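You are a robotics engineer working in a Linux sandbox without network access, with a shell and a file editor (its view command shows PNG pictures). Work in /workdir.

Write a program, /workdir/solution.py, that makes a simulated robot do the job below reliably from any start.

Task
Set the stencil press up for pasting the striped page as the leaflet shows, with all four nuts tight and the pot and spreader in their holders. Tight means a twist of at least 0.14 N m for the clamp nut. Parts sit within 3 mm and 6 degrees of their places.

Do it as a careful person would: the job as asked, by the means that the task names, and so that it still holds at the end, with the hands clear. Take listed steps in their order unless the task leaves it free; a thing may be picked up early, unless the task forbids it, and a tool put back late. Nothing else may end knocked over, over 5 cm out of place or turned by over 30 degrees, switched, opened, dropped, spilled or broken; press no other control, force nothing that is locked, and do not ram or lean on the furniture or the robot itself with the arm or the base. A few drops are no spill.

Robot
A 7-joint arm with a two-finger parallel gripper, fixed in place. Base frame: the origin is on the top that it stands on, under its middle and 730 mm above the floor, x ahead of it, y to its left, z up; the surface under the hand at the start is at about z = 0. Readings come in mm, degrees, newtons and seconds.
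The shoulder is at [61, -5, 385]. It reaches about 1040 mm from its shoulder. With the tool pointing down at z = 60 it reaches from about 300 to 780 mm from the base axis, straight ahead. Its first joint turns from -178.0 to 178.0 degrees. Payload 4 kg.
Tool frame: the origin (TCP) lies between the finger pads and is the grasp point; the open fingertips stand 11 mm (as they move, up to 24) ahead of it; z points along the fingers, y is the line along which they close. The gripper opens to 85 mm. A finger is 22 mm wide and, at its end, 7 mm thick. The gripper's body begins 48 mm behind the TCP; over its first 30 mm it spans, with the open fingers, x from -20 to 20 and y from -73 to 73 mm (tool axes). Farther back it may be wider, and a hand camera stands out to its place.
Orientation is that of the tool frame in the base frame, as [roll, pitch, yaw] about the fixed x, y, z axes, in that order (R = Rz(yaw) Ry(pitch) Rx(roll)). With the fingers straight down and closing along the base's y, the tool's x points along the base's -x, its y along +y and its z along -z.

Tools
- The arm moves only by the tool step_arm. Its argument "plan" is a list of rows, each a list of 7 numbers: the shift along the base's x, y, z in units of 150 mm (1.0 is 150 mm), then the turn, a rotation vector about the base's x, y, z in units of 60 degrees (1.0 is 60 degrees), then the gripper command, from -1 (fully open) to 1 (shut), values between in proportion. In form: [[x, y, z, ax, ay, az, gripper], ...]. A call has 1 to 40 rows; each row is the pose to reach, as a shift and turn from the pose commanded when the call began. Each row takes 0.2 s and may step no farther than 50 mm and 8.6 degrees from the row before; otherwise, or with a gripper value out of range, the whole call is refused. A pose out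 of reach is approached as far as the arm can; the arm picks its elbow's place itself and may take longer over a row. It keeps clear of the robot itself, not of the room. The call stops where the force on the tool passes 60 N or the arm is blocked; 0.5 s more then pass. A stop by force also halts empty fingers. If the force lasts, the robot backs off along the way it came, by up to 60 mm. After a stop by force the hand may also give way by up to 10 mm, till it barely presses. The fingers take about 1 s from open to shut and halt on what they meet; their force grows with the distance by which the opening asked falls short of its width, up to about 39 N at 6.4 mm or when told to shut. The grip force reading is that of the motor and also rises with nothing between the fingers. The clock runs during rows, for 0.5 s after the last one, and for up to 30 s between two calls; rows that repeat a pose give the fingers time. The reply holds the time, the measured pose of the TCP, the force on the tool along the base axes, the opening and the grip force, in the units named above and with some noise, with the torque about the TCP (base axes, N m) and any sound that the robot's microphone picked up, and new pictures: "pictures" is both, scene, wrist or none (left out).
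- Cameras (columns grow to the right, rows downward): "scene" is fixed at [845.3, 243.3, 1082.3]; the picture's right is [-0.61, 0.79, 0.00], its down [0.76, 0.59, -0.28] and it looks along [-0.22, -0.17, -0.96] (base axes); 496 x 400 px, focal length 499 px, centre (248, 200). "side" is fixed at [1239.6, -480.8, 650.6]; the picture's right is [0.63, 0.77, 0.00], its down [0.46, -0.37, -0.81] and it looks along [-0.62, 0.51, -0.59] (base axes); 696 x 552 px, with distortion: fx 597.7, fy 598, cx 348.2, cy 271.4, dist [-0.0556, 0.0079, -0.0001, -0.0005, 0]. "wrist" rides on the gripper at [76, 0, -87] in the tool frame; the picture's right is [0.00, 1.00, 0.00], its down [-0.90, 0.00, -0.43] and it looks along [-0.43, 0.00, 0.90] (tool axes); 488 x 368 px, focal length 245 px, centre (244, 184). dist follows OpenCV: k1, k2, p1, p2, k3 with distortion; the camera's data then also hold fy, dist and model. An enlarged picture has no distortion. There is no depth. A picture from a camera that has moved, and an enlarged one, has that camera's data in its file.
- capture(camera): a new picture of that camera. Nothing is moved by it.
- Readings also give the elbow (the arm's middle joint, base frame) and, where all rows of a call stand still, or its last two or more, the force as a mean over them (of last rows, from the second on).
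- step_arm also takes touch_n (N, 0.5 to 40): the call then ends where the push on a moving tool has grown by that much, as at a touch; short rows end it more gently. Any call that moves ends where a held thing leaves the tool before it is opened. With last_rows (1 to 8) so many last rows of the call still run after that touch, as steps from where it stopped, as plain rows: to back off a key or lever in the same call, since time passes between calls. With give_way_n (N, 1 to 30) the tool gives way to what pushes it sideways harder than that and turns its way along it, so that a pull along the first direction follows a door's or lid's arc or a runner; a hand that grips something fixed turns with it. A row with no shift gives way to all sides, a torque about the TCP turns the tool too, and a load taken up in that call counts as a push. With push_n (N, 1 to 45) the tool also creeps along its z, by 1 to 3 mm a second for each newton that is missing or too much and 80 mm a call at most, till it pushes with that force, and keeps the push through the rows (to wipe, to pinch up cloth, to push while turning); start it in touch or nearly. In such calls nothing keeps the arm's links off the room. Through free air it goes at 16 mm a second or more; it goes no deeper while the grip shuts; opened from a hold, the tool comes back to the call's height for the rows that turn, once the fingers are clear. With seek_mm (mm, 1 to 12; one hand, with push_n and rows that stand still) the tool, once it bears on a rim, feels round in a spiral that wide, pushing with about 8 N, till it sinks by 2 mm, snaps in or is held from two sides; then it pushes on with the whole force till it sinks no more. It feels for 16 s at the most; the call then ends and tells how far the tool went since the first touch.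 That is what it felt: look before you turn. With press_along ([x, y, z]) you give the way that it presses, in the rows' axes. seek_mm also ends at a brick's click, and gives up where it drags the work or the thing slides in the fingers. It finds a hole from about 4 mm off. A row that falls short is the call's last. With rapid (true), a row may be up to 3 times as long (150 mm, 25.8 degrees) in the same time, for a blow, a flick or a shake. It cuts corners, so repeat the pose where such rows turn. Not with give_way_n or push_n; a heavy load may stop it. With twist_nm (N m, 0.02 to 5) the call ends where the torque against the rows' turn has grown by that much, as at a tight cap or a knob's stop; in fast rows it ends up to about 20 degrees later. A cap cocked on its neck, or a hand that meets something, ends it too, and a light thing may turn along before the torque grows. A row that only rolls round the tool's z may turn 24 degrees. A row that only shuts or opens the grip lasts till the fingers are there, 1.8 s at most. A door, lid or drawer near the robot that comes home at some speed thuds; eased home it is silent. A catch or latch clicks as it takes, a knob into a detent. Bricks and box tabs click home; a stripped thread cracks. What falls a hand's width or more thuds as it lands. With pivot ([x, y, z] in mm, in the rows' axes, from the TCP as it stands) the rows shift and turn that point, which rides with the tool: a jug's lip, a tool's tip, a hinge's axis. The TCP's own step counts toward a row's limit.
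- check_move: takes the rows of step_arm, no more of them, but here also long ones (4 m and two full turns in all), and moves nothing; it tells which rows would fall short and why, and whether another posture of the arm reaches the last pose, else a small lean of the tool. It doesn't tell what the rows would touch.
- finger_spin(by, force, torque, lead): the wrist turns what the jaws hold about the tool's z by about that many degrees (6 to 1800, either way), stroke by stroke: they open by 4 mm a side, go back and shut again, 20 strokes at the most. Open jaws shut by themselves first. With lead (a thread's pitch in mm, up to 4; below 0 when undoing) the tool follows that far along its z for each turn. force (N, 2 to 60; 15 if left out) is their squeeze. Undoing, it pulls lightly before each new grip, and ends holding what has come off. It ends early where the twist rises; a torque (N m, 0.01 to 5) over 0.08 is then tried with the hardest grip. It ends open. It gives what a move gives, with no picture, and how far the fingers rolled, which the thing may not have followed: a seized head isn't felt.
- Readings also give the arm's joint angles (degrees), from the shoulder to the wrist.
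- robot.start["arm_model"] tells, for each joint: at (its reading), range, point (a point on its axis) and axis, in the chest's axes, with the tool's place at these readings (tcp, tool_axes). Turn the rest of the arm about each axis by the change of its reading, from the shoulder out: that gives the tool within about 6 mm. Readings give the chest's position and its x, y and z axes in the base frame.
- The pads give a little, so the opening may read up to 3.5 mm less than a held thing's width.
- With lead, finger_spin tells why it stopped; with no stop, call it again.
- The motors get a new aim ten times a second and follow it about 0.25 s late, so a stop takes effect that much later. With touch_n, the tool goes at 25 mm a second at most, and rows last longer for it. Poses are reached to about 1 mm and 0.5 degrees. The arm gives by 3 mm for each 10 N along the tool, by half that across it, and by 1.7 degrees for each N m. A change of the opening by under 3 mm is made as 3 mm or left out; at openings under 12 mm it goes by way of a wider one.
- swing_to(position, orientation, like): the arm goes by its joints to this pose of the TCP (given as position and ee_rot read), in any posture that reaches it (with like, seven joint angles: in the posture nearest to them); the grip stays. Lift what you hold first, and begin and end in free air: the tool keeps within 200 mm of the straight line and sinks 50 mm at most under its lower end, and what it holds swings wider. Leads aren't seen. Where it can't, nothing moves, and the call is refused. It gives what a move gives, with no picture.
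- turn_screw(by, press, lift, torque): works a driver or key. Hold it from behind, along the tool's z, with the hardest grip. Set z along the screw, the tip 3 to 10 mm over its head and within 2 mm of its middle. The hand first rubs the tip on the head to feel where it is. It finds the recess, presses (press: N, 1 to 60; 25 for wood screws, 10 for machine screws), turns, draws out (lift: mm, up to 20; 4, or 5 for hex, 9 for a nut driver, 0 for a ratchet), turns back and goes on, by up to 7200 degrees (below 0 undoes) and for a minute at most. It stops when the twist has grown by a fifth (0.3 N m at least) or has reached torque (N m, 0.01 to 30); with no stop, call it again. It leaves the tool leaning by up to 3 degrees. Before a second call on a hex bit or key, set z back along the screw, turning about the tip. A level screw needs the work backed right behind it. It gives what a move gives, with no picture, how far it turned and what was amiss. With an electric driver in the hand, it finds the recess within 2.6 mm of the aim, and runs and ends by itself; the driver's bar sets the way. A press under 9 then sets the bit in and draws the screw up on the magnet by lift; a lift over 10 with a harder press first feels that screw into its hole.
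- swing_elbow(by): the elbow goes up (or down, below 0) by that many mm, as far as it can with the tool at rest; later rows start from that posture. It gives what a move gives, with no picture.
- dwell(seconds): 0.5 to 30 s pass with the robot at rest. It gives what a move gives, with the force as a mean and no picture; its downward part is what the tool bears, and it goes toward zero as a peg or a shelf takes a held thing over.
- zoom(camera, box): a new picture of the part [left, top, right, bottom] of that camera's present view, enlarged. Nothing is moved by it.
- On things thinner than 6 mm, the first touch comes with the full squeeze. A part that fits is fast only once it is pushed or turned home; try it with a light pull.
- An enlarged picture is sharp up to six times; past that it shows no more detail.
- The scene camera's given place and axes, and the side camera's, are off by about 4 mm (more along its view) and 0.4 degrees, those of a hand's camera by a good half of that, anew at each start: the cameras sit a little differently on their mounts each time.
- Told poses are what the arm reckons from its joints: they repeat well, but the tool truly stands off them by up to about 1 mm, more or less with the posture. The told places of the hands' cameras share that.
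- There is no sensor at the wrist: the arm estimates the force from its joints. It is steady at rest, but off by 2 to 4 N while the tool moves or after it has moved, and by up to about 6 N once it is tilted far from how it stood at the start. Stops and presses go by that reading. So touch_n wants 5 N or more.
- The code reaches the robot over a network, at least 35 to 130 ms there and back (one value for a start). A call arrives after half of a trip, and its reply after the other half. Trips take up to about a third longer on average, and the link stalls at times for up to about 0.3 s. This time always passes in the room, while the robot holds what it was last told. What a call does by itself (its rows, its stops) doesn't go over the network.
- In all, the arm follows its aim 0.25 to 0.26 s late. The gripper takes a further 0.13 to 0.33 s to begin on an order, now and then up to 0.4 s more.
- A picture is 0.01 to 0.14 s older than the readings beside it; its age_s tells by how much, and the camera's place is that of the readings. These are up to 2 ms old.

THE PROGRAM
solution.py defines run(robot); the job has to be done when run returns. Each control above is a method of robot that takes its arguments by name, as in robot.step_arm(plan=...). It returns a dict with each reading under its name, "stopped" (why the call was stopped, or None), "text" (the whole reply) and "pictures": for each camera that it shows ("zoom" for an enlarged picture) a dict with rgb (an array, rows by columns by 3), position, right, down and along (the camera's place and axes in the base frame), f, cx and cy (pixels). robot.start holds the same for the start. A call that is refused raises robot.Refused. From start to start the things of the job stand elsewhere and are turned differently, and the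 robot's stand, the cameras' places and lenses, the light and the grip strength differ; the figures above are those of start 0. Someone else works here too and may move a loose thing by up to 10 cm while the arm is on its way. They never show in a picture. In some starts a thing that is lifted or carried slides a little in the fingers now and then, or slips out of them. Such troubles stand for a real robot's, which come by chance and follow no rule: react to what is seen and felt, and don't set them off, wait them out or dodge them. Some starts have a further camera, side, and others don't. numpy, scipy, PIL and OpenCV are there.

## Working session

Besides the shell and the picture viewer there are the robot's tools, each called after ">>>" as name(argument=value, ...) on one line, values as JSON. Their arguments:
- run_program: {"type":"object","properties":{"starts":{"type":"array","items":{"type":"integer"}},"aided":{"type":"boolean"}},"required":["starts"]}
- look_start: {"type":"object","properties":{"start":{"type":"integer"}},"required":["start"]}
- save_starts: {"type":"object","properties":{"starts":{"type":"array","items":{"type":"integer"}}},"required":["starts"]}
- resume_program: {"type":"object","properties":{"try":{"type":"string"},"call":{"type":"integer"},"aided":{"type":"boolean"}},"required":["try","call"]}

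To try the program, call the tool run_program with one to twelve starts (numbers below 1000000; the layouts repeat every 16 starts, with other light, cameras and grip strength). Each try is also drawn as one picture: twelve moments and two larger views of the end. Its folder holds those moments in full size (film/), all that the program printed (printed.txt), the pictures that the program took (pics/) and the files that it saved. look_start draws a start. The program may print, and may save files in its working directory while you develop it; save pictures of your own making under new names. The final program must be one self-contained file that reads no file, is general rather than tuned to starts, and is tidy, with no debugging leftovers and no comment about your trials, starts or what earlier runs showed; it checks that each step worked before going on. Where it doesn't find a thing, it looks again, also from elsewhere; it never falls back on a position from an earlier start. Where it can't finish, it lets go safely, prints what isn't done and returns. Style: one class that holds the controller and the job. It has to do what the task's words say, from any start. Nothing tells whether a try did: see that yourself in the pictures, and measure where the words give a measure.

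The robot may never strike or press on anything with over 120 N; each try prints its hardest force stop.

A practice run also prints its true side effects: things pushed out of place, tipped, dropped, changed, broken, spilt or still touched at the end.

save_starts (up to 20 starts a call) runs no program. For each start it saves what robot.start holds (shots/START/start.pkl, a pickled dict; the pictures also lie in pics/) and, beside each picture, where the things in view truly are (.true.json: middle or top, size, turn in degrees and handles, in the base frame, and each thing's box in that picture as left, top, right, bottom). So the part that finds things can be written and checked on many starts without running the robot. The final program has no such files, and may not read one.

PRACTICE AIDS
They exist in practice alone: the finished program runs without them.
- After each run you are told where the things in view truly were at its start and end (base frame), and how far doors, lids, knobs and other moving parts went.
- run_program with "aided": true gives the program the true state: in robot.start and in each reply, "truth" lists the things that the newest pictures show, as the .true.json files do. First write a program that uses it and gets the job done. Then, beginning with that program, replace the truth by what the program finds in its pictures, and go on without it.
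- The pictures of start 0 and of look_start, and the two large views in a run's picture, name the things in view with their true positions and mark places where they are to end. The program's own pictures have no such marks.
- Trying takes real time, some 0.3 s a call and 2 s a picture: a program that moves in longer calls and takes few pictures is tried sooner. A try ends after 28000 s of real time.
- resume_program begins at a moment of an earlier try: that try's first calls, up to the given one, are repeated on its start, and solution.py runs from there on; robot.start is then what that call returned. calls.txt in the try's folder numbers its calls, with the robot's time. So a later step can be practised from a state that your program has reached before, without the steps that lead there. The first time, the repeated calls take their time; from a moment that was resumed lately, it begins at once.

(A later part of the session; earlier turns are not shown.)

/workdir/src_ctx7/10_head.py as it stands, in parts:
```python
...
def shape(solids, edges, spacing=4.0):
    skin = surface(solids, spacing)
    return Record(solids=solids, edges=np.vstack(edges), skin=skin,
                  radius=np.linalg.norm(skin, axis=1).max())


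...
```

```bash
cd /workdir && cat src/40_find.py src/50_plan.py
```

```text
    # ------------------------------------------------------------ finding things

    def sightings(self, kind, view, frame, region, count):
        """Where a thing's colours show in a region of a level frame, the best places first."""
        look = LOOKS[kind]
        grid = plan_grid(*region, look.spacing, look.height)
        pixels = self.project(view, carry(frame, grid))
        valid = self.in_frame(view, pixels)
        if valid.sum() < 100:
            return []
        colours = self.colours(view.image, pixels) / self.white
        colours[~valid] = np.median(colours[valid].mean(1))
        maps = {tint: np.float32(share * valid)
                for tint, share in tints(np.float32(colours), look.spacing).items()}
        scores = np.array([sum(cv2.filter2D(maps[tint], -1, kernel, borderType=cv2.BORDER_CONSTANT)
                               for tint, kernel in stamps(kind, yaw).items())
                           for yaw in look.yaws]) * valid
        best, found = scores.max(0), []
        while len(found) < count and best.max() > look.least:
            row, column = np.unravel_index(best.argmax(), best.shape)
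            place = shift(grid[row, column]) @ turn(Z, look.yaws[scores[:, row, column].argmax()])
            found.append(frame @ place)
            if kind != "press": print(f"    sight {kind} {best.max():.2f} {place[:2, 3]}")  # DEV
            own = posed([look.patches[0][2]], place)
            best[gaps(own, grid.reshape(-1, 3)).reshape(best.shape) < 10] = 0
        return found

    def press_in(self, view):
        """The pose of the press that one view suggests, or None."""
        pixels = view.image.reshape(-1, 3)
        brightness = pixels.mean(1)
        low, high = np.percentile(brightness, (55, 92))
        self.white = np.median(pixels[(brightness >= low) & (brightness <= high)], axis=0)
        self.white /= self.white.mean()
        fits = []
        for sighting in self.sightings("press", view, np.eye(4), (-300, 1200, -900, 900), 1):
            for way in (np.eye(4), shift(0, 40, 0) @ turn(Z, 180), turn(Z, 180)):
                self.press = sighting @ way @ shift(0, 0, -LOOKS["press"].height)
                fits.append(self.fit("press", self.press, [view], 20, (20, 20, 0.1, 0.1, 0.1, 4)))
        return max(fits, key=lambda found: found[1])[0] if fits else None

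    def overviews(self):
        """Views of the whole table: from the fixed cameras, then from the hand held high."""
        fixed = [name for name in ("scene", "side") if name in self.robot.start["pictures"]]
        for name in fixed:
            yield self.view_of(self.robot.start["pictures"][name], on_hand=False)
        for azimuth in (0, 45, -45):
            if self.swing(np.array([azimuth, 10, 0, 80, 0, 60, 0.0])):
                yield self.look()
                yield self.view_of(self.robot.capture(camera="scene")["pictures"]["scene"], False)

    def find_press(self):
        for overview in self.overviews():
            self.press, self.mount = self.press_in(overview), np.eye(4)
            if self.press is None:
                continue
            self.leaflet = self.press @ shift(0, 210, 0)
            views = [self.look() for pose in self.calibration_poses() if self.travel(pose)]
            if len(views) >= 3 and self.calibrate(views) > 0.7:
                table = carry(self.press, plan_grid(-300, 300, 190, 200, 10))
                pixels = [self.project(view, table) for view in views]
                colours = np.vstack([self.colours(view.image, spots)[self.in_frame(view, spots)]
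                                     for view, spots in zip(views, pixels)])
                self.white = np.median(colours / colours.mean(1, keepdims=True), axis=0)
                return
        raise RuntimeError("the press was not found")

    def calibration_poses(self):
        """Poses that look at the press with the hand turned and leaning in several ways."""
        middle = carry(self.press, (0, 0, PRESS_TOP))
        offset = middle - self.shoulder
        outward = turn(Z, np.degrees(np.arctan2(offset[1], offset[0])))
        side = 1 if self.posture(self.tool)[5] >= 0 else -1
        for twist, nod in ((100, 0), (0, 0), (-100, 0), (-90, 30)):
            for lean in (0, 8, -8, 16, -16, 25, 35, 45):
                pose = (outward @ turn(Y, -lean) @ turn(X, 180) @ turn(Z, -side * twist)
                        @ turn(Y, nod))
                pose[:3, 3] = middle - carry(pose @ CAMERA, 290 * Z)
                if self.strain(pose) < 4:
                    yield pose
                    break

    def find_leaflet(self):
        """The leaflet is in the arm's way: finds it by two of its dark pictures."""
        inner, outer = (np.vstack([carry(LEAFLET_FACE, points + margin * normals)
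                                   for points, normals in (polygon(corners, 12, 8)
                                                           for corners in LEAFLET_PICTURES)])
                        for margin in (-4, 5))
        guesses = np.array([self.press @ shift(x, y, 0) @ turn(Z, yaw) for x, y, yaw in product(
            range(-160, 161, 5), range(185, 300, 4), range(-15, 16, 3))])
        aim = carry(self.press, (0, 255, 50))
        for way in ((0, -0.6, 1), (0.4, -0.8, 1), (-0.4, -0.8, 1)):
            if not self.go_and_see(aim, 370, self.press[:3, :3] @ unit(np.array(way))):
                continue
            view = self.look()
            light = np.log(view.image.mean(2) + 4)
            dark, pale = (self.colours(light, self.project(view, carry_each(guesses, points)))
                          for points in (inner, outer))
            contrast = np.clip(pale - dark, -0.3, 0.3) * (np.minimum(pale, dark) > 0)
            pose, score = self.fit("leaflet", guesses[contrast.mean(1).argmax()], [view], 4,
                                   (5, 5, 0.1, 0.1, 0.1, 3))
            print("leaflet", score, contrast.mean(1).max())  # DEV
            if score > 0.45:
                self.leaflet = pose
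                return

    def go_and_see(self, point, how_far, way=Z):
        """Brings the hand camera to look at a point, as nearly from one way as it can."""
        cameras = np.array([aimed(turn(X, 180), 2, -way) @ spin @ turn(X, tilt) @ roll
                            for tilt in (0, 15, 30, 45) for spin in spins(8 if tilt else 1)
                            for roll in spins(12)])
        cameras[:, :3, 3] = point - how_far * cameras[:, :3, 2]
        tools = cameras @ inverse(CAMERA)
        aslant = np.degrees(np.arccos(np.clip(-cameras[:, :3, 2] @ way, -1, 1)))
        costs = self.strain(tools) + (aslant / 15) ** 2
        costs += np.abs(self.posture(tools)[:, 5] - self.posture(self.tool)[5]) / 200
        solids, tries = self.solids(), 0
        for index in np.argsort(costs)[:np.isfinite(costs).sum()]:
            if self.hand_fits(tools[index], self.opening, solids, 40, 40):
                tries += 1
                if self.travel(tools[index]):
                    return True
                if tries > 5:
                    break
        return False

    def floor_under(self, point, without=None):
        heights = np.arange(60, -0.1, -0.25)
        column = np.array([[*point[:2], height] for height in heights])
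        inside = gaps(self.solids(without), column).min(0) <= 0.01
        return heights[inside.argmax()] if inside.any() else 0.0

    def settled(self, kind, pose, score, view, without=None):
        """The pose laid level on what is under it, if the view agrees; else just resting on it."""
        level = levelled(kind, pose)
        skin = carry(level, SHAPES[kind].skin)
        sole = skin[skin[:, 2] < skin[:, 2].min() + 0.3]
        drop = sole[0, 2] - self.floor_under(sole.mean(0), without)
        sight = pose[:3, 3] - self.eye(view)[:3, 3]
        doubt = 2.5 + 0.015 * np.linalg.norm(sight)
        if np.linalg.norm(difference(pose, level)[1]) < 14 and abs(drop) < doubt:
            level = moved(level, -drop * sight / sight[2])
            level, level_score = self.fit(kind, level, [view], 1.5, (3, 3, 0.01, 0.01, 0.01, 5),
                                          without=without)
            # The spreader lies a little rolled, which does not matter to a grip on its handle.
            allowance = 0.1 if kind != "spreader" else 1 if abs(pose[2, 2]) < 0.08 else 0.25
            if level_score > score - allowance:
                return level, max(score, level_score)
        if kind in ROUND or kind == "bar":
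            solids, skin = self.solids(without), carry(pose, SHAPES[kind].skin)
            runs = np.arange(-doubt, doubt, 0.3)
            free = [clearance(solids, skin + run * unit(sight), 1) > -0.2 for run in runs]
            if any(free) and not free[-1]:
                pose = moved(pose, runs[np.flatnonzero(free)[-1]] * unit(sight))
        return pose, score

    def footholds(self, kind, sighting, view):
        """Where along the line of sight a thing would stand: on what lies under its middle, and
        on what lies under its highest end."""
        pixel = self.project(view, sighting[:3, 3])
        height = LOOKS[kind].height - BOARD_TOP
        line = np.array([self.on_level(view, pixel, floor + height) - height * Z
                         for floor in np.arange(40, -0.1, -0.5)])
        solids = self.solids()
        ends = 0.9 * SHAPES[kind].solids[0][4] * sighting[:3, 1]
        firsts = [np.append(gaps(solids, line + aside).min(0)[:-1] <= 0.01, True).argmax()
                  for aside in (0, ends, -ends)]
        return [moved(sighting, line[first] - sighting[:3, 3])
                for first in dict.fromkeys([firsts[0], min(firsts)])]

    def tinted(self, kind, pose, view, without=None):
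        """How well the colours fit. Lines on the pink board can pass for the spreader's edges,
        and a pin on its head has the outline of one that stands upright."""
        if kind not in TELLTALES:
            return 1.0
        points, tint, weight, wanted = TELLTALES[kind]
        points = carry(pose, points)
        pixels = self.project(view, points)
        screens = [self.solids(without), self.hand_solids(view)]
        if kind == "pin":
            screens.append(posed([cylinder(0, 0, 3.4, -15.5, -6)], pose))
        seen = ~hidden(np.vstack(screens), self.eye(view)[:3, 3], points)
        seen &= self.in_frame(view, pixels)
        shares = tints(np.float32(self.colours(view.image, pixels[None]) / self.white), 30)[tint][0]
        return max(1 - weight * np.abs(shares - wanted)[seen].sum() / (seen.sum() + 1), 0)

    def in_sight(self, kind, pose, view):
        """The share of a part that a view could show at all."""
        eye = self.eye(view)[:3, 3]
        skin = carry(pose, SHAPES[kind].skin[::3])
        skin += 3 * unit(eye - skin)
        solids = np.vstack([self.solids(), self.hand_solids(view)])
        return np.mean(self.in_frame(view, self.project(view, skin)) & ~hidden(solids, eye, skin))

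    def recognise(self, kind, sighting, view):
        """Tries the ways in which a part may lie at a sighting; gives the best pose and score."""
        radius = SHAPES[kind].radius + 6
        close = self.look(carry(sighting, radius * np.vstack([np.eye(3)[:2], -np.eye(3)[:2]])))
        rests = list(RESTS[kind])
        if kind in ("nut", "pot", "bar"):
            rests += [shift(0, 0, 3) @ rests[0] @ spin @ turn(Y, 25)
                      for spin in spins(2 if kind == "bar" else 6)]
        best, best_score = sighting, 0.0
        for (index, rest), base in product(enumerate(rests), self.footholds(kind, sighting, view)):
            pose, score = self.fit(kind, base @ rest, [close], 8, (8, 8, 2.5, 10, 10, 10))
            if 0.25 < score < 0.8 and SHAPES[kind].radius > 40:
                pose, score = self.fit(kind, pose, [close], 6, (5, 5, 2.5, 10, 10, 10))
            pose, score = self.settled(kind, pose, score, close)
            score *= self.tinted(kind, pose, close)
            score *= min(self.in_sight(kind, pose, close) + 0.15, 1)
            afloat = clearance(self.solids(), carry(pose, SHAPES[kind].skin), 20)
            score -= 0.04 * (index > 0) + 0.03 * max(0, afloat - 6) + 0.05 * max(0, -afloat - 1.5)
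            if score > best_score:
                best, best_score = pose, score
            if best_score > 0.83:
                break
        self.dev_seen(kind, best, best_score, close)  # DEV
        return best, best_score

    def loose(self, kind):
        taken = [step.part for step in self.steps]
        return [part for part in self.parts
                if part.kind == kind and not any(part is other for other in taken)]

    def lacking(self):
        """The kinds of which fewer parts are known than the job needs."""
        return [kind for kind in SYMMETRIES if sum(part.kind == kind for part in self.parts)
                < sum(step.kind == kind for step in self.steps)]

    def scan(self, region, kinds, least):
        """Adds the parts that the hand camera shows in a region; gives the doubtful sightings."""
        view = self.look()
        eye, doubts = self.eye(view)[:3, 3], []
        screens = np.vstack([self.hand_solids(view), STAND,
                             posed(SHAPES["leaflet"].solids, self.leaflet @ LEAFLET_FACE)])
        for kind in kinds:
            for sighting in self.sightings(kind, view, self.press, region, 8):
                point = sighting[None, :3, 3]
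                beyond = self.on_level(view, self.project(view, point), 0)
                known = [posed(SHAPES[part.kind].solids, part.pose) for part in self.parts
                         if part.kind == kind or (part.kind in ROUND and kind in ROUND)]
                if (kind not in self.lacking() or hidden(screens, eye, point)[0]
                        or any(hidden(solids, eye, beyond)[0] for solids in known)):
                    continue
                pose, score = self.recognise(kind, sighting, view)
                if any(distance(pose, part.pose) < 12 for part in self.parts if part.kind == kind):
                    continue
                if score > least:
                    self.parts.append(Record(kind=kind, pose=pose, failures=0))
                elif score > 0.43:
                    doubts.append(Record(kind=kind, pose=pose, score=score))
        return doubts

    def survey(self, near=None):
        """Looks over the table till every part is known, beginning near a point if given."""
        stations = [] if near is None else [(*carry(inverse(self.press), near)[:2], 340, 0, 0)]
        stations += STATIONS
        self.set_opening(85)
        for x, y, how_far, *slant in stations:
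            if not self.lacking():
                return
            way = self.press[:3, :3] @ unit(np.array([*slant, 1.0]))
            if not self.go_and_see(carry(self.press, (x, y, BOARD_TOP)), how_far, way):
                continue
            region = (max(x - 270, -600), min(x + 270, 590), -215, 330)
            doubts = self.scan(region, self.lacking(), SURE)
            for doubt in sorted(doubts, key=lambda one: -one.score):
                if doubt.kind in self.lacking():
                    self.look_closer(doubt.kind, doubt.pose[:3, 3])

    def look_closer(self, kind, point):
        """Scans a small region round a doubtful sighting from nearby."""
        radius = SHAPES[kind].radius
        if self.go_and_see(point, 190 + radius, unit(Z + 0.5 * unit(point * [1, 1, 0]))):
            x, y, _ = carry(inverse(self.press), point)
            size = 35 + radius
            self.scan((x - size, x + size, y - size, y + size), [kind], LEAST_SCORE + 0.06)

    def measure(self, part, reach=8):
        """Measures a resting part from where the hand is; tells whether it is still there."""
        view = self.look(carry(part.pose, SHAPES[part.kind].skin * 1.1))

        def best_fit(ways):
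            return max((self.fit(part.kind, part.pose @ way, [view], reach, (5, 5, 2, 6, 6, 8),
                                 without=part) for way in ways), key=lambda found: found[1])

        pose, score = best_fit([np.eye(4), FLIP] if part.kind == "nut" else [np.eye(4)])
        if part.kind == "nut" and score < LEAST_SCORE:
            pose, score = best_fit([np.eye(4), *(spin @ turn(Y, 25) for spin in spins(6))])
        pose, score = self.settled(part.kind, pose, score, view, part)
        score *= self.tinted(part.kind, pose, view, part)
        self.dev_seen(part.kind, pose, score, view)  # DEV
        if score > LEAST_SCORE:
            part.pose = pose
        return score > LEAST_SCORE

    def look_anew(self, lost):
        """Forgets where a part and its loose neighbours were, and finds them again."""
        self.parts = [part for part in self.parts if any(part is step.part for step in self.steps)
                      or (part is not lost and not self.neighbours(part, lost))]
        self.survey(lost.pose[:3, 3])

    @staticmethod
    def neighbours(one, other):
        reach = SHAPES[one.kind].radius + SHAPES[other.kind].radius + 20
        return np.linalg.norm(one.pose[:2, 3] - other.pose[:2, 3]) < reach

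    # ------------------------------------------------------------ choosing grips

    def approaches(self, part, rest, drop=0.0, skew=0):
        """The cost of each grip (rows) in each symmetric way (columns) on a part that is at rest
        in a pose, or is let go a little above it. Fingers set askew only turn the part."""
        table = grips(part.kind)
        pose = moved(rest, drop * Z)
        gripped = moved(levelled(part.kind, pose), 0, skew * Z) if skew else pose
        openings = np.minimum(table.opening + 0.7 * abs(skew), 85)
        tools = (gripped @ np.array(SYMMETRIES[part.kind]))[None] @ table.tool[:, None]
        tilt = np.degrees(np.arccos(np.clip(-tools[..., 2, 2], -1, 1)))
        costs = np.full(tilt.shape, np.inf)
        steep = tilt < 66
        costs[steep] = self.strain(tools[steep]) + (tilt[steep] / 30) ** 2
        costs += 0.1 * (3 - (tools[..., :3, :3] * self.tool[:3, :3]).sum((2, 3)))
        for tool in self.shunned:
            alike = ramp((tools[..., :3, :3] * tool[:3, :3]).sum((2, 3)), 2, 3)
            costs += 4 * alike * (np.linalg.norm(tools[..., :3, 3] - tool[:3, 3], axis=2) < 40)
        solids = self.solids(part)
        near = solids[gaps(solids, pose[None, :3, 3])[:, 0] < SHAPES[part.kind].radius + 40]
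        for opening, width in set(zip(openings, table.width)):
            chosen = np.isfinite(costs) & ((openings == opening) & (table.width == width))[:, None]
            if not chosen.any():
                continue
            points = carry_each(tools[chosen], tip_corners(width, opening))
            below, around = (np.min([gaps(solid[None], points.reshape(-1, 3) + rise * Z)
                                     .reshape(len(points), -1).min(1) for solid in near], axis=0)
                             for rise in (0, 5))
            costs[chosen] += np.where(below < 1.2, np.inf, 0.5 * np.maximum(2.8 - below, 0) ** 2
                                      + 0.3 * np.maximum(6 - around, 0))
        return Record(part=part, rest=rest, pose=pose, skew=skew, tools=tools, openings=openings,
                      costs=costs + drop / 2, solids=solids, checked=set())

    def squeeze(self, tool, opening, solids):
        """A cost for how narrowly the whole hand and arm get to a tool pose, and away from it."""
        backed = tool @ shift(0, 0, -BACK)
        above = self.raised(backed, opening)
        if not np.isfinite(self.strain(above)):
            return np.inf
        way = [tool, tool @ shift(0, 0, -BACK / 2), *(moved(backed, z * Z) for z in (0, 15, 35))]
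        arm_room = min(self.arm_room(self.joint_angles(pose)) for pose in (tool, above))
        for body_gap, cost in ((7, 0), (3, 8)):
            if arm_room > 2 and all(self.hand_fits(pose, opening, solids, 0.8, body_gap)
                                    for pose in way):
                return cost
        return np.inf

    def confirmed(self, options, row):
        """The best tool pose for a grip; None if a closer check has just raised its cost."""
        family = grips(options.part.kind).family
        column = options.costs[row].argmin()
        tool = options.tools[row, column]
        if (row, column) not in options.checked:
            options.checked.add((row, column))
            itself = posed(SHAPES[options.part.kind].solids, options.pose)
            cost = self.squeeze(tool, options.openings[row], np.vstack([options.solids, itself]))
            if cost > 0:
                options.costs[family == family[row], column] += cost
                return None
        return tool

    def best_move(self, source, target):
        """The best grip that suits a part both where it is and where it is to go, or None."""
        table = grips(source.part.kind)
        while True:
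            totals = table.cost + source.costs.min(1) + target.costs.min(1)
            row = totals.argmin()
            if not np.isfinite(totals[row]):
                return None
            start, end = self.confirmed(source, row), self.confirmed(target, row)
            if start is not None and end is not None:
                return Record(cost=totals[row], start=start, end=end, source=source.rest,
                              target=target.rest, drop=distance(target.pose, target.rest),
                              in_hand=inverse(table.tool[row]), width=table.width[row],
                              gape=source.openings[row], opening=target.openings[row],
                              askew=source.skew != 0, staging=False)

    def free_spots(self, part):
        """Places on the board, in easy reach, where a part can be put down for a new grip."""
        spots = carry(self.press, plan_grid(-340, 340, -80, 120, 20, BOARD_TOP)).reshape(-1, 3)
        solids = self.solids(part)
        solids = solids[solids[:, 2] + solids[:, 5] > BOARD_TOP + 0.5]
        room = gaps(solids, spots + 3 * Z).min(0) - SHAPES[part.kind].radius
        costs = np.abs(np.linalg.norm((spots - self.shoulder)[:, :2], axis=1) - 480) / 100
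        costs += np.linalg.norm(spots - part.pose[:3, 3], axis=1) / 900
        costs += np.maximum(50 - room, 0) / 12
        costs[room < 8] = np.inf
        for _ in range(3):
            if np.isfinite(costs.min()):
                spot = spots[costs.argmin()]
                costs[np.linalg.norm(spots - spot, axis=1) < 110] = np.inf
                yield shift(spot)

    def gentlest_move(self, source, rest, drops):
        """The best move to a place of rest, with the least drop that leaves the fingers room."""
        for drop in drops:
            move = self.best_move(source, self.approaches(source.part, rest, drop))
            if move is not None:
                return move
        return None

    def plan(self, part, step):
        """The next move for a part, with the fingers as square to it as may be; or None."""
        for skew in (0,) if part.kind in ("page", "stencil") else (0, 20, -20, 40, -40):
            source = self.approaches(part, part.pose, skew=skew)
            if self.best_move(source, source) is not None:
                move = self.next_move(source, step)
                if move is not None:
                    return move
        return None

    def next_move(self, source, step):
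        """The best move for a part: to its place, or to a spot that brings that within reach."""
        part = source.part
        goal = self.approaches(part, self.press @ step.place, 3.5 * (part.kind == "pin"))
        best = self.best_move(source, goal)
        for spot in self.free_spots(part):
            if best is not None and best.cost < 9 + 4 * best.staging:
                break
            for way in STAGES[part.kind]:
                change = difference(self.nearest(part.kind, spot @ way, part.pose), part.pose)
                first = self.gentlest_move(source, spot @ way,
                                           (0, 4, 8) if part.kind in ("pin", "nut") else (0,))
                if first is None or np.linalg.norm(change) < 12:
                    continue
                second = self.best_move(self.approaches(part, spot @ way), goal)
                first.staging = True
                first.cost += 4 + (50 - 20 * way[2, 2] if second is None else second.cost)
                if best is None or first.cost < best.cost:
                    best = first
        return best
```

```bash
cd /workdir && cat src/60_job.py; cat dev/drop.py dev/harness.py dev/brief.sh
```

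```text
    # ------------------------------------------------------------ picking and placing

    @staticmethod
    def raised(tool, opening, part=None):
        """The pose above a tool pose in which fingers and load are clear of the loose parts."""
        points = hand_skin(round(opening))[0]
        if part is not None:
            points = np.vstack([points, carry(part.in_hand, SHAPES[part.kind].skin)])
        return moved(tool, max(SAFE_HEIGHT - carry(tool, points)[:, 2].min(), 24) * Z)

    def rise(self):
        """Lifts the hand into free air, drawing a load out from under the robot's stand."""
        low, high = self.commanded, self.raised(self.commanded, self.opening, self.held)
        knee = moved(high, -20 * Z)
        if self.held is not None:
            load = carry(self.held.in_hand, SHAPES[self.held.kind].skin)
            while clearance(STAND, carry(high, load)) < 10:
                high = moved(high, 5 * X)
        self.follow(self.between(low, knee, 14) + self.between(knee, high, 14))

    def withdraw(self):
        """Draws the open fingers off a part, and lifts the hand."""
        backed = self.commanded @ shift(0, 0, -BACK)
        self.follow(self.between(self.commanded, backed, 5)
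                    + self.between(backed, self.raised(backed, self.opening), 14))

    def nudge(self, target, within):
        """Takes out most of what the arm stands off a position; its joints stick a little."""
        for _ in range(3):
            offset = target[:3, 3] - self.tool[:3, 3]
            if np.linalg.norm(offset[:2]) < within and abs(offset[2]) < 1:
                break
            self.glide(moved(self.commanded, 0.7 * offset))
            self.commanded = target.copy()

    def approach(self, part, step):
        """Brings the open hand over a part, planning anew on a closer look; gives the move."""
        for attempt in range(4):
            move = self.plan(part, step)
            if move is None:
                self.go_and_see(part.pose[:3, 3], 200 + SHAPES[part.kind].radius)
                if not self.measure(part):
                    self.look_anew(part)
                return None
            self.dev_move(part, move)  # DEV
            self.set_opening(move.gape)
            before = self.tool
            if not self.travel(self.raised(move.start @ shift(0, 0, -BACK), move.gape)):
                self.shunned.append(move.start)
                return None
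            if attempt > 0 and np.abs(difference(before, self.tool)).max() < 17:
                return move
            if not self.measure(part):
                self.shunned.append(move.start)
                self.look_anew(part)
                return None
            if attempt > 0 and distance(move.source, part.pose) < 2.5:
                return move
        return None

    def pick(self, part, move):
        """Takes a part as planned and lifts it; tells whether the hand holds it."""
        if self.glide(move.start @ shift(0, 0, -BACK), 5, touch_n=9) or not self.measure(part, 4):
            return self.missed(part, move)
        target = part.pose @ inverse(move.source) @ move.start
        offset, spin = difference(move.start, target)
        if np.linalg.norm(offset) > 4 or np.linalg.norm(spin) > 7:
            self.rise()
            return False
        target = moved(move.start, offset, spin if part.kind not in ROUND else (0, 0, 0))
        self.nudge(target @ shift(0, 0, -BACK), 1.0)
        if self.glide(target, 2.5, touch_n=8):
            if self.tool[2, 3] > target[2, 3] + 3:
                return self.missed(part, move)
            self.glide(moved(self.commanded, 1.2 * Z))
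        self.set_opening(0)
        self.dev_say("gripped")  # DEV
        if move.askew or not -5 < self.opening - move.width < 2.5:
            self.set_opening(move.gape)
            return self.missed(part, move)
        self.held = part
        part.in_hand = move.in_hand.copy()
        part.in_hand[[0, 2], 3] += (inverse(self.tool) @ target)[[0, 2], 3]
        part.width = self.opening
        self.glide(moved(self.commanded, 6 * Z), 3)
        self.rise()
        return self.holding()

    def missed(self, part, move):
        """Backs away from a grip that failed, and looks at how things now lie."""
        self.shunned.append(move.start)
        self.withdraw()
        self.look_anew(part)
        return False

    def holding(self):
        """Whether the part is still between the fingers; looks for it if it is not."""
        if self.emptied():
            part, self.held = self.held, None
            print(f"The {part.kind} slipped out of the fingers.")
            part.pose = self.tool @ part.in_hand
            self.rise()
            self.look_anew(part)
        return self.held is not None

    def views_of(self, kind, pose, place):
        """Pictures of a part, and of the press round its place."""
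        skin = carry(pose, SHAPES[kind].skin * 1.1)
        around = carry(place, 70 * np.vstack([np.eye(3)[:2], -np.eye(3)[:2]]))
        views = [self.look(np.vstack([skin, around]))]
        if SHAPES[kind].radius < 20:
            views.append(self.look(np.vstack([skin, carry(place, SHAPES[kind].skin)])))
        return views

    def press_here(self, views):
        """The pose of the press as the arm reckons it in its present posture. If the press has
        been shifted, it is taken to be there from now on, with all that is set up on it."""
        spread = (1.3, 1.3, 0.3, 0.1, 0.1, 0.3)
        pose, score = self.fit("press", self.press, views, 3, spread)
        self.dev_seen("press", pose, score, views[0])  # DEV
        if score > 0.4:
            return pose
        views = [self.look()]
        pose, score = self.fit("press", self.press, views, 3, spread)
        self.dev_seen("press", pose, score, views[0])  # DEV
        if score > 0.4:
            return pose
        pose, score = self.fit("press", self.press, views, 22, (15, 15, 0.3, 0.1, 0.1, 3))
        self.dev_seen("press", pose, score, views[0])  # DEV
        if score > LEAST_SCORE:
            print("  PRESS MOVED")  # DEV
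            for part in (step.part for step in self.steps if step.part is not None):
                part.pose = pose @ inverse(self.press) @ part.pose
            self.press = pose
        return self.press

    def measure_held(self, views):
        """Measures how the part sits in the fingers; tells whether it was made out."""
        part, tool = self.held, views[0].tool
        roll, tilt, swings = 0.6, 6, (15, -15, 32, -32)
        if part.kind == "spreader":
            # Its round handle may roll, and a tilt towards the camera would not show.
            roll, tilt, swings = 6, 1.2, ()
        expected = tool @ part.in_hand
        pose, score = self.fit(part.kind, expected, views, 3,
                               (0.5, 0.3, 0.5, roll, tilt / 4, roll), tool, part)
        offset, spin = difference(expected, pose)
        strayed = np.linalg.norm(offset) > 1.5 or np.linalg.norm(spin) > 3
        if strayed or score < 0.65:
            to_beat = score + (-0.05 if strayed else 0.1)
            pad = shift(0, 0, fingertip(part.width) - 4)
            for guess in (expected, moved(expected, -6 * Z),
                          *(tool @ pad @ turn(Y, swing) @ inverse(pad) @ part.in_hand
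                            for swing in swings)):
                other, other_score = self.fit(part.kind, guess, views, 8,
                                              (1.5, 0.3, 3, roll, tilt, roll), tool, part)
                if other_score > to_beat:
                    pose, score, to_beat = other, other_score, other_score
                if min(to_beat, other_score) > 0.75:
                    break
        self.dev_seen(part.kind, pose, score, views[-1], True)  # DEV
        if score < (0.4 if part.kind in ("page", "spreader") else LEAST_SCORE):
            return False
        part.in_hand = inverse(tool) @ pose
        return True

    @staticmethod
    def nearest(kind, place, pose):
        """Of the poses in which a part is at a place, the one that is least turned from a pose."""
        ways = [place @ way for way in SYMMETRIES[kind]]
        best = max(ways, key=lambda way: np.trace(way[:3, :3].T @ pose[:3, :3]))
        if kind in ROUND:
            best[:3, :3] = aimed(pose, 2, best[:3, 2])[:3, :3]
        return best

    def line_up(self, place, height, on_press):
        """Holds the part that far above a place in the press frame; gives the tool's pose for
        the place itself."""
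        part = self.held
        views = self.views_of(part.kind, self.tool @ part.in_hand, self.press @ place)
        place = (self.press_here(views) if on_press else self.press) @ place
        if not self.measure_held(views):
            return None
        end = self.nearest(part.kind, place, self.tool @ part.in_hand) @ inverse(part.in_hand)
        if angle_between(end[:3, 2], self.tool[:3, 2]) > 25 or not np.isfinite(self.strain(end)):
            return None
        self.commanded = self.tool.copy()
        above = moved(end, height * Z)
        level = moved(above, max(self.tool[2, 3] - above[2, 3], 0) * Z)
        if not self.follow(self.between(self.tool, level, 5) + self.between(level, above, 5),
                           touch_n=9):
            self.nudge(above, 0.5 if height < 12 else 0.8)
        return end

    def let_go(self, opening):
        part, self.held = self.held, None
        part.pose = self.tool @ part.in_hand
        self.set_opening(opening)
        self.withdraw()

    def put_down(self, tool, rest, opening, drop=0.0):
        """Sets the held part down on the table; the tool's pose for that is roughly known."""
        part = self.held
        arrived = self.travel(self.raised(tool, part.width, part))
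        if not self.holding() or not arrived:
            return
        end = self.line_up(inverse(self.press) @ rest, 6 + drop, False)
        self.glide(moved(tool if end is None else end, -1.5 * Z), 1.5, touch_n=6)
        self.dev_say("put down")  # DEV
        if self.holding():
            self.let_go(opening)
            part.pose[2, 3] = rest[2, 3]
            if not self.measure(part):
                self.look_anew(part)

    def insert(self, step, move):
        """Lowers the held part into its place; tells whether it went in."""
        part, short = self.held, max(2.2, move.drop + 1)
        if not self.travel(self.raised(moved(move.end, (step.entry - 8) * Z), move.width, part)):
            return False
        for attempt in range(3):
            for height in (step.entry + 4, step.entry + 1.5)[attempt > 0:]:
                end = self.line_up(step.place, height, True) if self.holding() else None
                if end is None:
                    return False
            self.dev_say("lined up", end)  # DEV
            self.glide(moved(end, -2 * Z), 1.2, touch_n=7)
            self.dev_say("lowered", end)  # DEV
            if part.kind in ("pin", "nut", "spreader") and self.tool[2, 3] - end[2, 3] > short:
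                self.follow([self.commanded] * 2, push_n=8, seek_mm=3, press_along=[0, 0, -1])
                print(self.reading["text"][:700])  # DEV
                self.commanded = self.tool.copy()
                self.dev_say("sought", end)  # DEV
            if self.tool[2, 3] - end[2, 3] < short:
                return self.holding()
            self.glide(moved(self.commanded, (end[2, 3] + step.entry + 3 - self.tool[2, 3]) * Z), 4)
        return False

    def fetch(self, part, step):
        """Takes a part one move nearer to its place."""
        move = self.approach(part, step)
        if move is None or not self.pick(part, move):
            part.failures += 1
        elif move.staging:
            self.put_down(move.end, move.target, move.opening, move.drop)
        elif self.insert(step, move):
            self.let_go(move.opening)
        if self.holding():
            self.shunned.append(move.end)
            self.rise()
            self.put_down(move.start, move.source, move.opening)
        if self.holding():
            raise RuntimeError(f"there is no way to put the {part.kind} down")

    # ------------------------------------------------------------ the job

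    def gauge(self, step, part, lowest=0.0):
        """How far above its place a part stands; None unless it is seen upright and in line."""
        for slant in (None, (0, -1, 1), (1, -0.3, 1), (-1, -0.3, 1)):
            place = self.press @ step.place
            if slant and not self.go_and_see(place[:3, 3], 170 + SHAPES[part.kind].radius,
                                             self.press[:3, :3] @ unit(np.array(slant))):
                continue
            height = np.clip(part.pose[2, 3] - place[2, 3], lowest, 0)
            views = self.views_of(part.kind, moved(place, height * Z), place)
            place = self.press_here(views) @ step.place
            guess = self.nearest(part.kind, moved(place, height * Z), part.pose)
            spread = (step.play / 3, step.play / 3, 2, 1, 1, 6 if part.kind == "spreader" else 3)
            pose, score = self.fit(part.kind, guess, views, 4, spread, without=part)
            self.dev_seen(part.kind, pose, score, views[-1])  # DEV
            offset, spin = difference(self.nearest(part.kind, place, pose), pose)
            print("gauge", offset, spin, score)  # DEV
            if (score > LEAST_SCORE and np.linalg.norm(offset[:2]) < step.play + 0.7
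                    and lowest - 1.6 < offset[2] < 1.6 and np.linalg.norm(spin) < 5.5):
                part.pose = self.press @ step.place @ inverse(place) @ pose
                return offset[2]
        return None

    def lower_over(self, step, height, ways):
        """Lowers the open, upright hand till the TCP is so far above a place; gives that pose."""
        choices = step.place @ shift(0, 0, height) @ np.array(ways) @ FLIP
        tools = self.press @ choices
        turning = 3 - (tools[:, :3, :3] * self.tool[:3, :3]).sum((1, 2))
        best = (self.strain(tools) + turning).argmin()
        self.set_opening(34)
        if not self.travel(moved(tools[best], 24 * Z)):
            return None
        tool = self.press_here([self.look()]) @ choices[best]
        self.nudge(moved(tool, 14 * Z), 0.5)
        if self.glide(tool, 3, touch_n=8):
            self.withdraw()
            return None
        return tool

    def square_blade(self, step):
        """The spreader's round handle rolls in the fingers, and a pinch on its blade turns it back;
        tells whether the blade came to lie flat between them."""
        if self.lower_over(step, 72, spins(2)) is None:
            return False
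        self.set_opening(0)
        self.dev_say("pinched")  # DEV
        flat = 1 < self.opening < 3.5
        self.set_opening(34)
        self.withdraw()
        return flat

    def twist(self, angle, torque):
        """Turns the nut between the fingers; tells whether the twist rose to the torque."""
        self.note(self.robot.finger_spin(by=angle, force=15, torque=torque, lead=1))
        self.commanded = self.tool.copy()
        self.dev_say(f"spun {self.reading['fingers rolled']} {torque}")  # DEV
        return "rose to the torque" in (self.reading["stopped"] or "")

    def spin_down(self, step, part, height):
        """Turns a nut down its stud; tells whether it then withstands a second hard twist. A weak
        grip slides round the nut before the first of the twists is reached."""
        tool, sunk = self.lower_over(step, height + 22, spins(24)), 0.0
        if tool is None:
            return False
        turns = max(height + THREAD, 0) + 1.3
        while sunk < turns - 0.1:
            self.nudge(moved(self.commanded, tool[:3, 3] - sunk * Z - self.commanded[:3, 3]), 0.4)
            self.twist(min(360 * (turns - sunk), 1800), TWISTS[0])
            sunk += max(self.reading["fingers rolled"], 20) / 360
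            if self.reading["stopped"]:
                break
        tight = any(self.twist(45, torque) for torque in TWISTS)
        part.pose = moved(part.pose, -min(sunk, max(height + THREAD, 0)) * Z)
        self.set_opening(36)
        self.withdraw()
        return tight

    def fasten(self, step, part):
        """Whether a part that seems to be at its place is truly home; a nut is tightened first."""
        if part.kind == "spreader" and not (self.square_blade(step) or self.square_blade(step)):
            return False
        height = self.gauge(step, part, -THREAD * (part.kind == "nut"))
        if height is None or part.kind != "nut":
            return height is not None
        for _ in range(4):
            tight = self.spin_down(step, part, height)
            self.gauge(step, part, -THREAD)
            height = part.pose[2, 3] - (self.press @ step.place)[2, 3]
            if tight and height < 1.3 - THREAD:
                return True
        # A nut that is on its thread cannot be lifted off for a new attempt.
        step.loose = height < -1.3
        return step.loose

    def do(self, step):
        """Works at one step of the leaflet till its part is seen to be home."""
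        self.shunned, searches = [], 0
        for _ in range(16):
            place = self.press @ step.place
            if not self.loose(step.kind):
                searches += 1
                if searches > 2:
                    raise RuntimeError(f"no {step.kind} was found")
                # A part that has dropped into its place is not picked out by the survey.
                self.parts.append(Record(kind=step.kind, pose=place, failures=0))
            part = min(self.loose(step.kind), key=lambda one: (
                distance(one.pose, place) > 9, one.failures, distance(one.pose, self.tool)))
            if distance(part.pose, place) < 9:
                if self.fasten(step, part):
                    step.part = part
                    return
                if not self.measure(part):
                    self.look_anew(part)
                    continue
            self.fetch(part, step)
        raise RuntimeError(f"the {step.kind} could not be placed")

    def stand_clear(self):
        """Sets down whatever the hand holds, and takes the hand well away from the work."""
        if self.held is not None:
            self.glide(moved(self.commanded, -self.tool[2, 3] * Z), 3, touch_n=6)
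            self.let_go(self.held.width + 14)
        self.glide(moved(self.commanded, 50 * Z))
        self.set_opening(85)
        if self.press is not None:
            self.go_and_see(carry(self.press, (0, 0, PRESS_TOP)), 380)

    def run(self):
        try:
            self.find_press()
            self.find_leaflet()
            self.survey()
            for step in self.steps:
                self.do(step)
        except (RuntimeError, self.robot.Refused) as trouble:
            print(f"Stopped, because {trouble}.")
        left = [f"tightening a {step.kind}" if step.loose else f"placing the {step.kind}"
                for step in self.steps if step.part is None or step.loose]
        print(f"Not done: {', '.join(left)}." if left else "The press is set up.")
        self.stand_clear()


def run(robot):
    PressSetter(robot).run()
import sys; sys.path.insert(0,'/workdir/dev')
from harness import *
class Drop(Dev):
    """practice only: lets each kind of part fall once on its way"""
    todo=None; low=.45
    def travel(s,target):
        if s.todo is None:
            s.rng=np.random.default_rng(int(abs(s.robot.start['pictures']['wrist']['rgb'].astype(int).sum()))%2**31)
            s.todo=['page','pin','stencil','bar','nut','nut','pot','spreader']
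        if s.held is not None and s.held.kind in s.todo and np.linalg.norm(carry(inverse(s.press),target[:3,3])[:2])<150 and s.armed:
            stops=s.route(target,ARCHES)
            if stops is not None:
                s.todo.remove(s.held.kind); s.armed=False; c=[s.angles,*stops,s.joint_angles(target)]
                L=np.cumsum([0]+[np.abs(b-a).max() for a,b in zip(c,c[1:])]); u=s.rng.uniform(s.low,1)*L[-1]; k=int(np.searchsorted(L,u))
                for a in c[1:k]: s.swing(a)
                s.swing(c[k-1]+(c[k]-c[k-1])*(u-L[k-1])/(L[k]-L[k-1]))
                if not s.emptied():
                    print('DROP',s.held.kind,rel(s,s.tool@s.held.in_hand),'t',s.reading['clock']); s.set_opening(s.held.width+14); s.set_opening(0)
                    if s.opening>3: print('  still held')
                return False
        return super().travel(target)
    def fasten(s,step,part):
        if part.kind=='nut': return s.gauge(step,part,-THREAD) is not None
        return super().fasten(step,part)
    def do(s,step):
        s.armed=True
        try: super().do(step)
        except RuntimeError as e:
            print('FAILED',step.kind,e); s.fails=getattr(s,'fails',[])+[step.kind]
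            if s.held is not None: s.stand_clear()
            if step.kind in('page','stencil'): raise
def run(robot):
    def fn(J):
        J.run(); print('FAILS',getattr(J,'fails',[]),file=sys.__stdout__)
    go(robot,fn,Drop)
import sys; sys.path.insert(0,'/workdir'); sys.path.insert(0,'/workdir/dev')
import pickle, traceback, time, os, numpy as np, cv2
import press as P
from press import *
del run
np.set_printoptions(precision=2,suppress=True,linewidth=170)
def overlay(J,v,items,up=1.5,without=None):
    im=cv2.resize(np.clip(v.rgb,0,255).astype(np.uint8),None,fx=up,fy=up,interpolation=cv2.INTER_CUBIC)
    for kind,pose in items:
        if pose is None: continue
        e=J.visible_edges(kind,pose,v,STAND)
        if len(e)<5: continue
        m=J.match_edges(e,pose,v,.5); ok=m.weight*(np.abs(J.misses(m,pose))<1+.25*m.scale)
        for p,o in zip(J.project(v,carry(pose,e[:,:3])),ok):
            cv2.circle(im,tuple(int(x) for x in np.round(((p+.5)*up-.5)*8)),9,(0,255,0) if o>.5 else (0,0,255),-1,cv2.LINE_AA,3)
    return im
def rel(J,Q):
    if Q is None: return 'None'
    L=inverse(J.press)@Q; return f"{L[:3,3]} z{L[:3,2]} yaw {np.degrees(np.arctan2(L[1,0],L[0,0])):.1f}"
class Dev(PressSetter):
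    log=None
    def __init__(s,robot):
        s.log=[]; s.nview=0; s.allviews=[]; super().__init__(robot)
    def view_of(s,pic,on_hand=True):
        v=super().view_of(pic,on_hand); v.rgb=pic['rgb']; v.n=s.nview; s.nview+=1
        s.allviews.append(dict(jpg=cv2.imencode('.jpg',pic['rgb'],[1,96,cv2.IMWRITE_JPEG_SAMPLING_FACTOR,cv2.IMWRITE_JPEG_SAMPLING_FACTOR_444])[1],told=v.told,tool=v.tool,on_hand=v.on_hand,opening=v.opening,focal=v.focal,centre=v.centre,
            parts=[(p.kind,p.pose.copy(),p is s.held) for p in getattr(s,'parts',[])]))
        return v
    def dev_seen(s,kind,pose,score,view,held=False):
        ex=''
        if held and pose is not None:
            o,w=difference(s.held.in_hand,inverse(view.tool)@pose); ex=f' inhand d {o} {w}'
        if kind=='press':
            o,w=difference(np.eye(4),inverse(s.press)@pose); print(f'  [{view.n}] press {score:.2f} d {o} {w}')
        else: print(f'  [{view.n}] {kind} {score:.2f} {rel(s,pose)}{ex}')
        s.log.append((view.n,kind,pose,score,held))
    def dev_move(s,part,m):
        t=lambda T: f"tilt {angle_between(T[:3,2],-Z):.0f} post {s.posture(T).round(0)}"
        print(f'MOVE {part.kind} t={s.reading["clock"]} cost {m.cost:.1f} stage {m.staging} {rel(s,m.target) if m.staging else ""} from {t(m.start)} to {t(m.end)} grip {m.in_hand[:3,3]}')
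    def dev_say(s,tag,end=None):
        r=s.reading; ex='' if end is None else f' off {s.tool[:3,3]-end[:3,3]}'
        print(f'  {tag} t={r["clock"]} F {r["wrist_force"]} T {r["ft_torque"]} op {r["opening"]} gf {r["gripper_force"]} {(r["stopped"] or "")[:40]}{ex}')
    def follow(s,poses,**o):
        st=super().follow(poses,**o)
        if st: print('  STOP',st[:48] if 'force on the tool changed' in st else st,s.reading['wrist_force'],rel(s,s.tool) if s.press is not None else '')
        return st
    def calibrate(s,views):
        r=super().calibrate(views); print('calibrate',r,difference(np.eye(4),s.mount),s.press[:3,3],len(views)); return r
    def note(s,r):
        super().note(r); t=r.get('text','')
        for l in t.split('\n'):
            if any(w in l for w in ('leant','sound','thud','crack','click')) and l not in getattr(s,'_said',[]): print('  !!',l,'t',r['clock'])
    def look_anew(s,near):
        print('  ANEW t',s.reading['clock']); s.anew=getattr(s,'anew',0)+1; super().look_anew(near)
    def swing(s,angles,target=None):
        r=super().swing(angles,target)
        if r and (np.abs(s.angles-angles).max()>8 or not s.at(s.commanded,3,2)): print('  LANDED',s.angles,'want',angles.round(),*difference(s.commanded,s.tool))
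        if not r and s.reading['stopped']: print('  SWING STOP',s.reading['stopped'],s.reading['wrist_force'],s.angles,angles.round())
        return r
    def travel(s,target):
        r=super().travel(target)
        if not r: print('  NOT ARRIVED',s.angles,'want',s.joint_angles(target).round(),rel(s,target))
        return r
    def do(s,step):
        print(f'== {step.kind} {step.place[:2,3]} t={s.reading["clock"]}'); s.checkpoint(); super().do(step)
    def checkpoint(s):
        if not hasattr(s.robot,'n'): return
        st={k:v for k,v in s.__dict__.items() if k not in('robot','log','allviews','reading','nview')}
        pickle.dump(st,open(f'state_{s.robot.n}.pkl','wb')); print('  checkpoint call',s.robot.n)
    def dump(s):
        pickle.dump(dict(views=s.allviews,log=s.log,mount=s.mount,white=s.white,press=s.press,leaflet=s.leaflet,parts=[(p.kind,p.pose) for p in s.parts]),open('log.pkl','wb'))
class Count:
    def __init__(s,robot,n=0): s.r=robot; s.n=n; s.start=robot.start; s.Refused=robot.Refused
    def __getattr__(s,k):
        f=getattr(s.r,k)
        def g(**a): s.n+=1; return f(**a)
        return g
def go(robot,fn=None,cls=Dev,resume=None):
    t=time.time(); out=sys.stdout; sys.stdout=open('log.txt','w',buffering=1)
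    if resume:
        import glob
        d=sorted(glob.glob(f'/workdir/runs/{resume[0]}*'),key=len)[0]; F=Fake(int(d.split('start')[-1].split('_')[0])); J=cls(F)
        J.__dict__.update(pickle.load(open(f'{d}/state_{resume[1]}.pkl','rb'))); J.robot=Count(robot,resume[1]); J.robot.start=F.start
        J.note(J.robot.dwell(seconds=.5))
    else: J=cls(Count(robot))
    try: (fn or cls.run)(J)
    except Exception as e: traceback.print_exc(file=sys.stdout); print('EXC',repr(e),file=out)
    J.dump(); sys.stdout=out; L=open('log.txt').read()
    print('END t',J.reading['clock'],{k:L.count(k) for k in ('ANEW','slipped','leant','REFUSED','LANDED','SWING STOP','NOT ARR','fell short','MOVED','gripped','sought','Stopped','Not done')},'real',round(time.time()-t),'views',J.nview,'done',sum(s.part is not None for s in J.steps))
def subset(J,kinds):
    J.find_press(); J.find_leaflet(); J.survey()
    for s in J.steps:
        if s.kind in kinds: J.do(s)
def truth(J,word,reply=None):
    r=reply or J.robot.capture(camera='wrist'); t=r.get('truth') or []
    if isinstance(t,dict): t=t.get('things',t)
    return [{k:x[k] for k in ('centre','yaw','tilt','foot_top_z') if k in x} for x in t if word in x['name']]
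class Fake:
    Refused=Exception
    def __init__(s,k): s.start=pickle.load(open(f'/workdir/shots/{k%16}/start.pkl','rb'))
def load(run):
    import glob
    d=sorted(glob.glob(f'/workdir/runs/{run}*'),key=len)[0]; k=int(d.split('start')[-1].split('_')[0]); L=pickle.load(open(d+'/log.pkl','rb'))
    J=Dev(Fake(k)); J.mount,J.white,J.press,J.leaflet=L['mount'],L['white'],L['press'],L['leaflet']
    def view(n):
        v=Record(**L['views'][n]); v.rgb=cv2.imdecode(v.jpg,1); v.image=cv2.GaussianBlur(v.rgb.astype(np.float32),(0,0),.8); v.n=n; return v
    return J,L,view
if __name__=='__main__':
    from show import sheet
    J,L,view=load(sys.argv[1]); idx=[]
    for a in sys.argv[2].split(','):
        idx+=list(range(int(a.split('-')[0]),min(int(a.split('-')[-1])+1,len(L['views']))))
    cols=int(sys.argv[3]) if len(sys.argv)>3 else 4; w=int(sys.argv[4]) if len(sys.argv)>4 else 488
    ims=[];lab=[]
    for n in idx:
        it=[e for e in L['log'] if e[0]==n]
        ims.append(overlay(J,view(n),[] if len(sys.argv)>5 else [(e[1],e[2]) for e in it],max(1,w/488))); lab.append(f'{n} '+' '.join(f'{e[1]} {e[3]:.2f}' for e in it))
    sheet(ims,'/workdir/tmp/v.png',cols,w,lab)
#!/bin/sh
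# brief.sh RUN [from] [to]: log without routine lines
grep -v "^    sight\|\] press\|checkpoint\|^gauge\|^position\|^ee_rot\|^wrist_f\|^ft_tor\|^opening\|^gripper_f\|^joint\|^elbow\|^chest\|^clock\|force on the tool changed" /workdir/runs/$1/log.txt | awk '!(/^  \[[0-9]+\] / && $3<0.5 && !/inhand/ && !/pin/)' | sed 's/ F \[[^]]*\] T \[[^]]*\]//; s/stopped in row [0-9]*: the force on the tool */touch /; s/  */ /g' | cut -c1-190 | sed -n "${2:-1},${3:-400}p"
```

```bash
cd /workdir && python3 dev/harness.py 026_start64 33-40 4 420 raw && cp tmp/v.png tmp/v64.png; python3 dev/harness.py 026_start75 56-63 4 420 raw && cp tmp/v.png tmp/v75.png; python3 dev/harness.py 026_start66 71-78 4 420 raw && cp tmp/v.png tmp/v66.png; python3 dev/harness.py 026_start76 131-138 4 420 raw && cp tmp/v.png tmp/v76.png;  python3 dev/harness.py 026_start67 66-73 4 420 raw && cp tmp/v.png tmp/v67.png; python3 - <<'E'
import cv2,numpy as np
a=[cv2.imread(f'/workdir/tmp/v{k}.png') for k in (64,75,66,76,67)]
print([x.shape for x in a])
cv2.imwrite('/workdir/tmp/va.png',np.vstack([x[:x.shape[0]//2] for x in a]))
E
```

```text
[(632, 1680, 3), (632, 1680, 3), (632, 1680, 3), (632, 1680, 3), (632, 1680, 3)]
```

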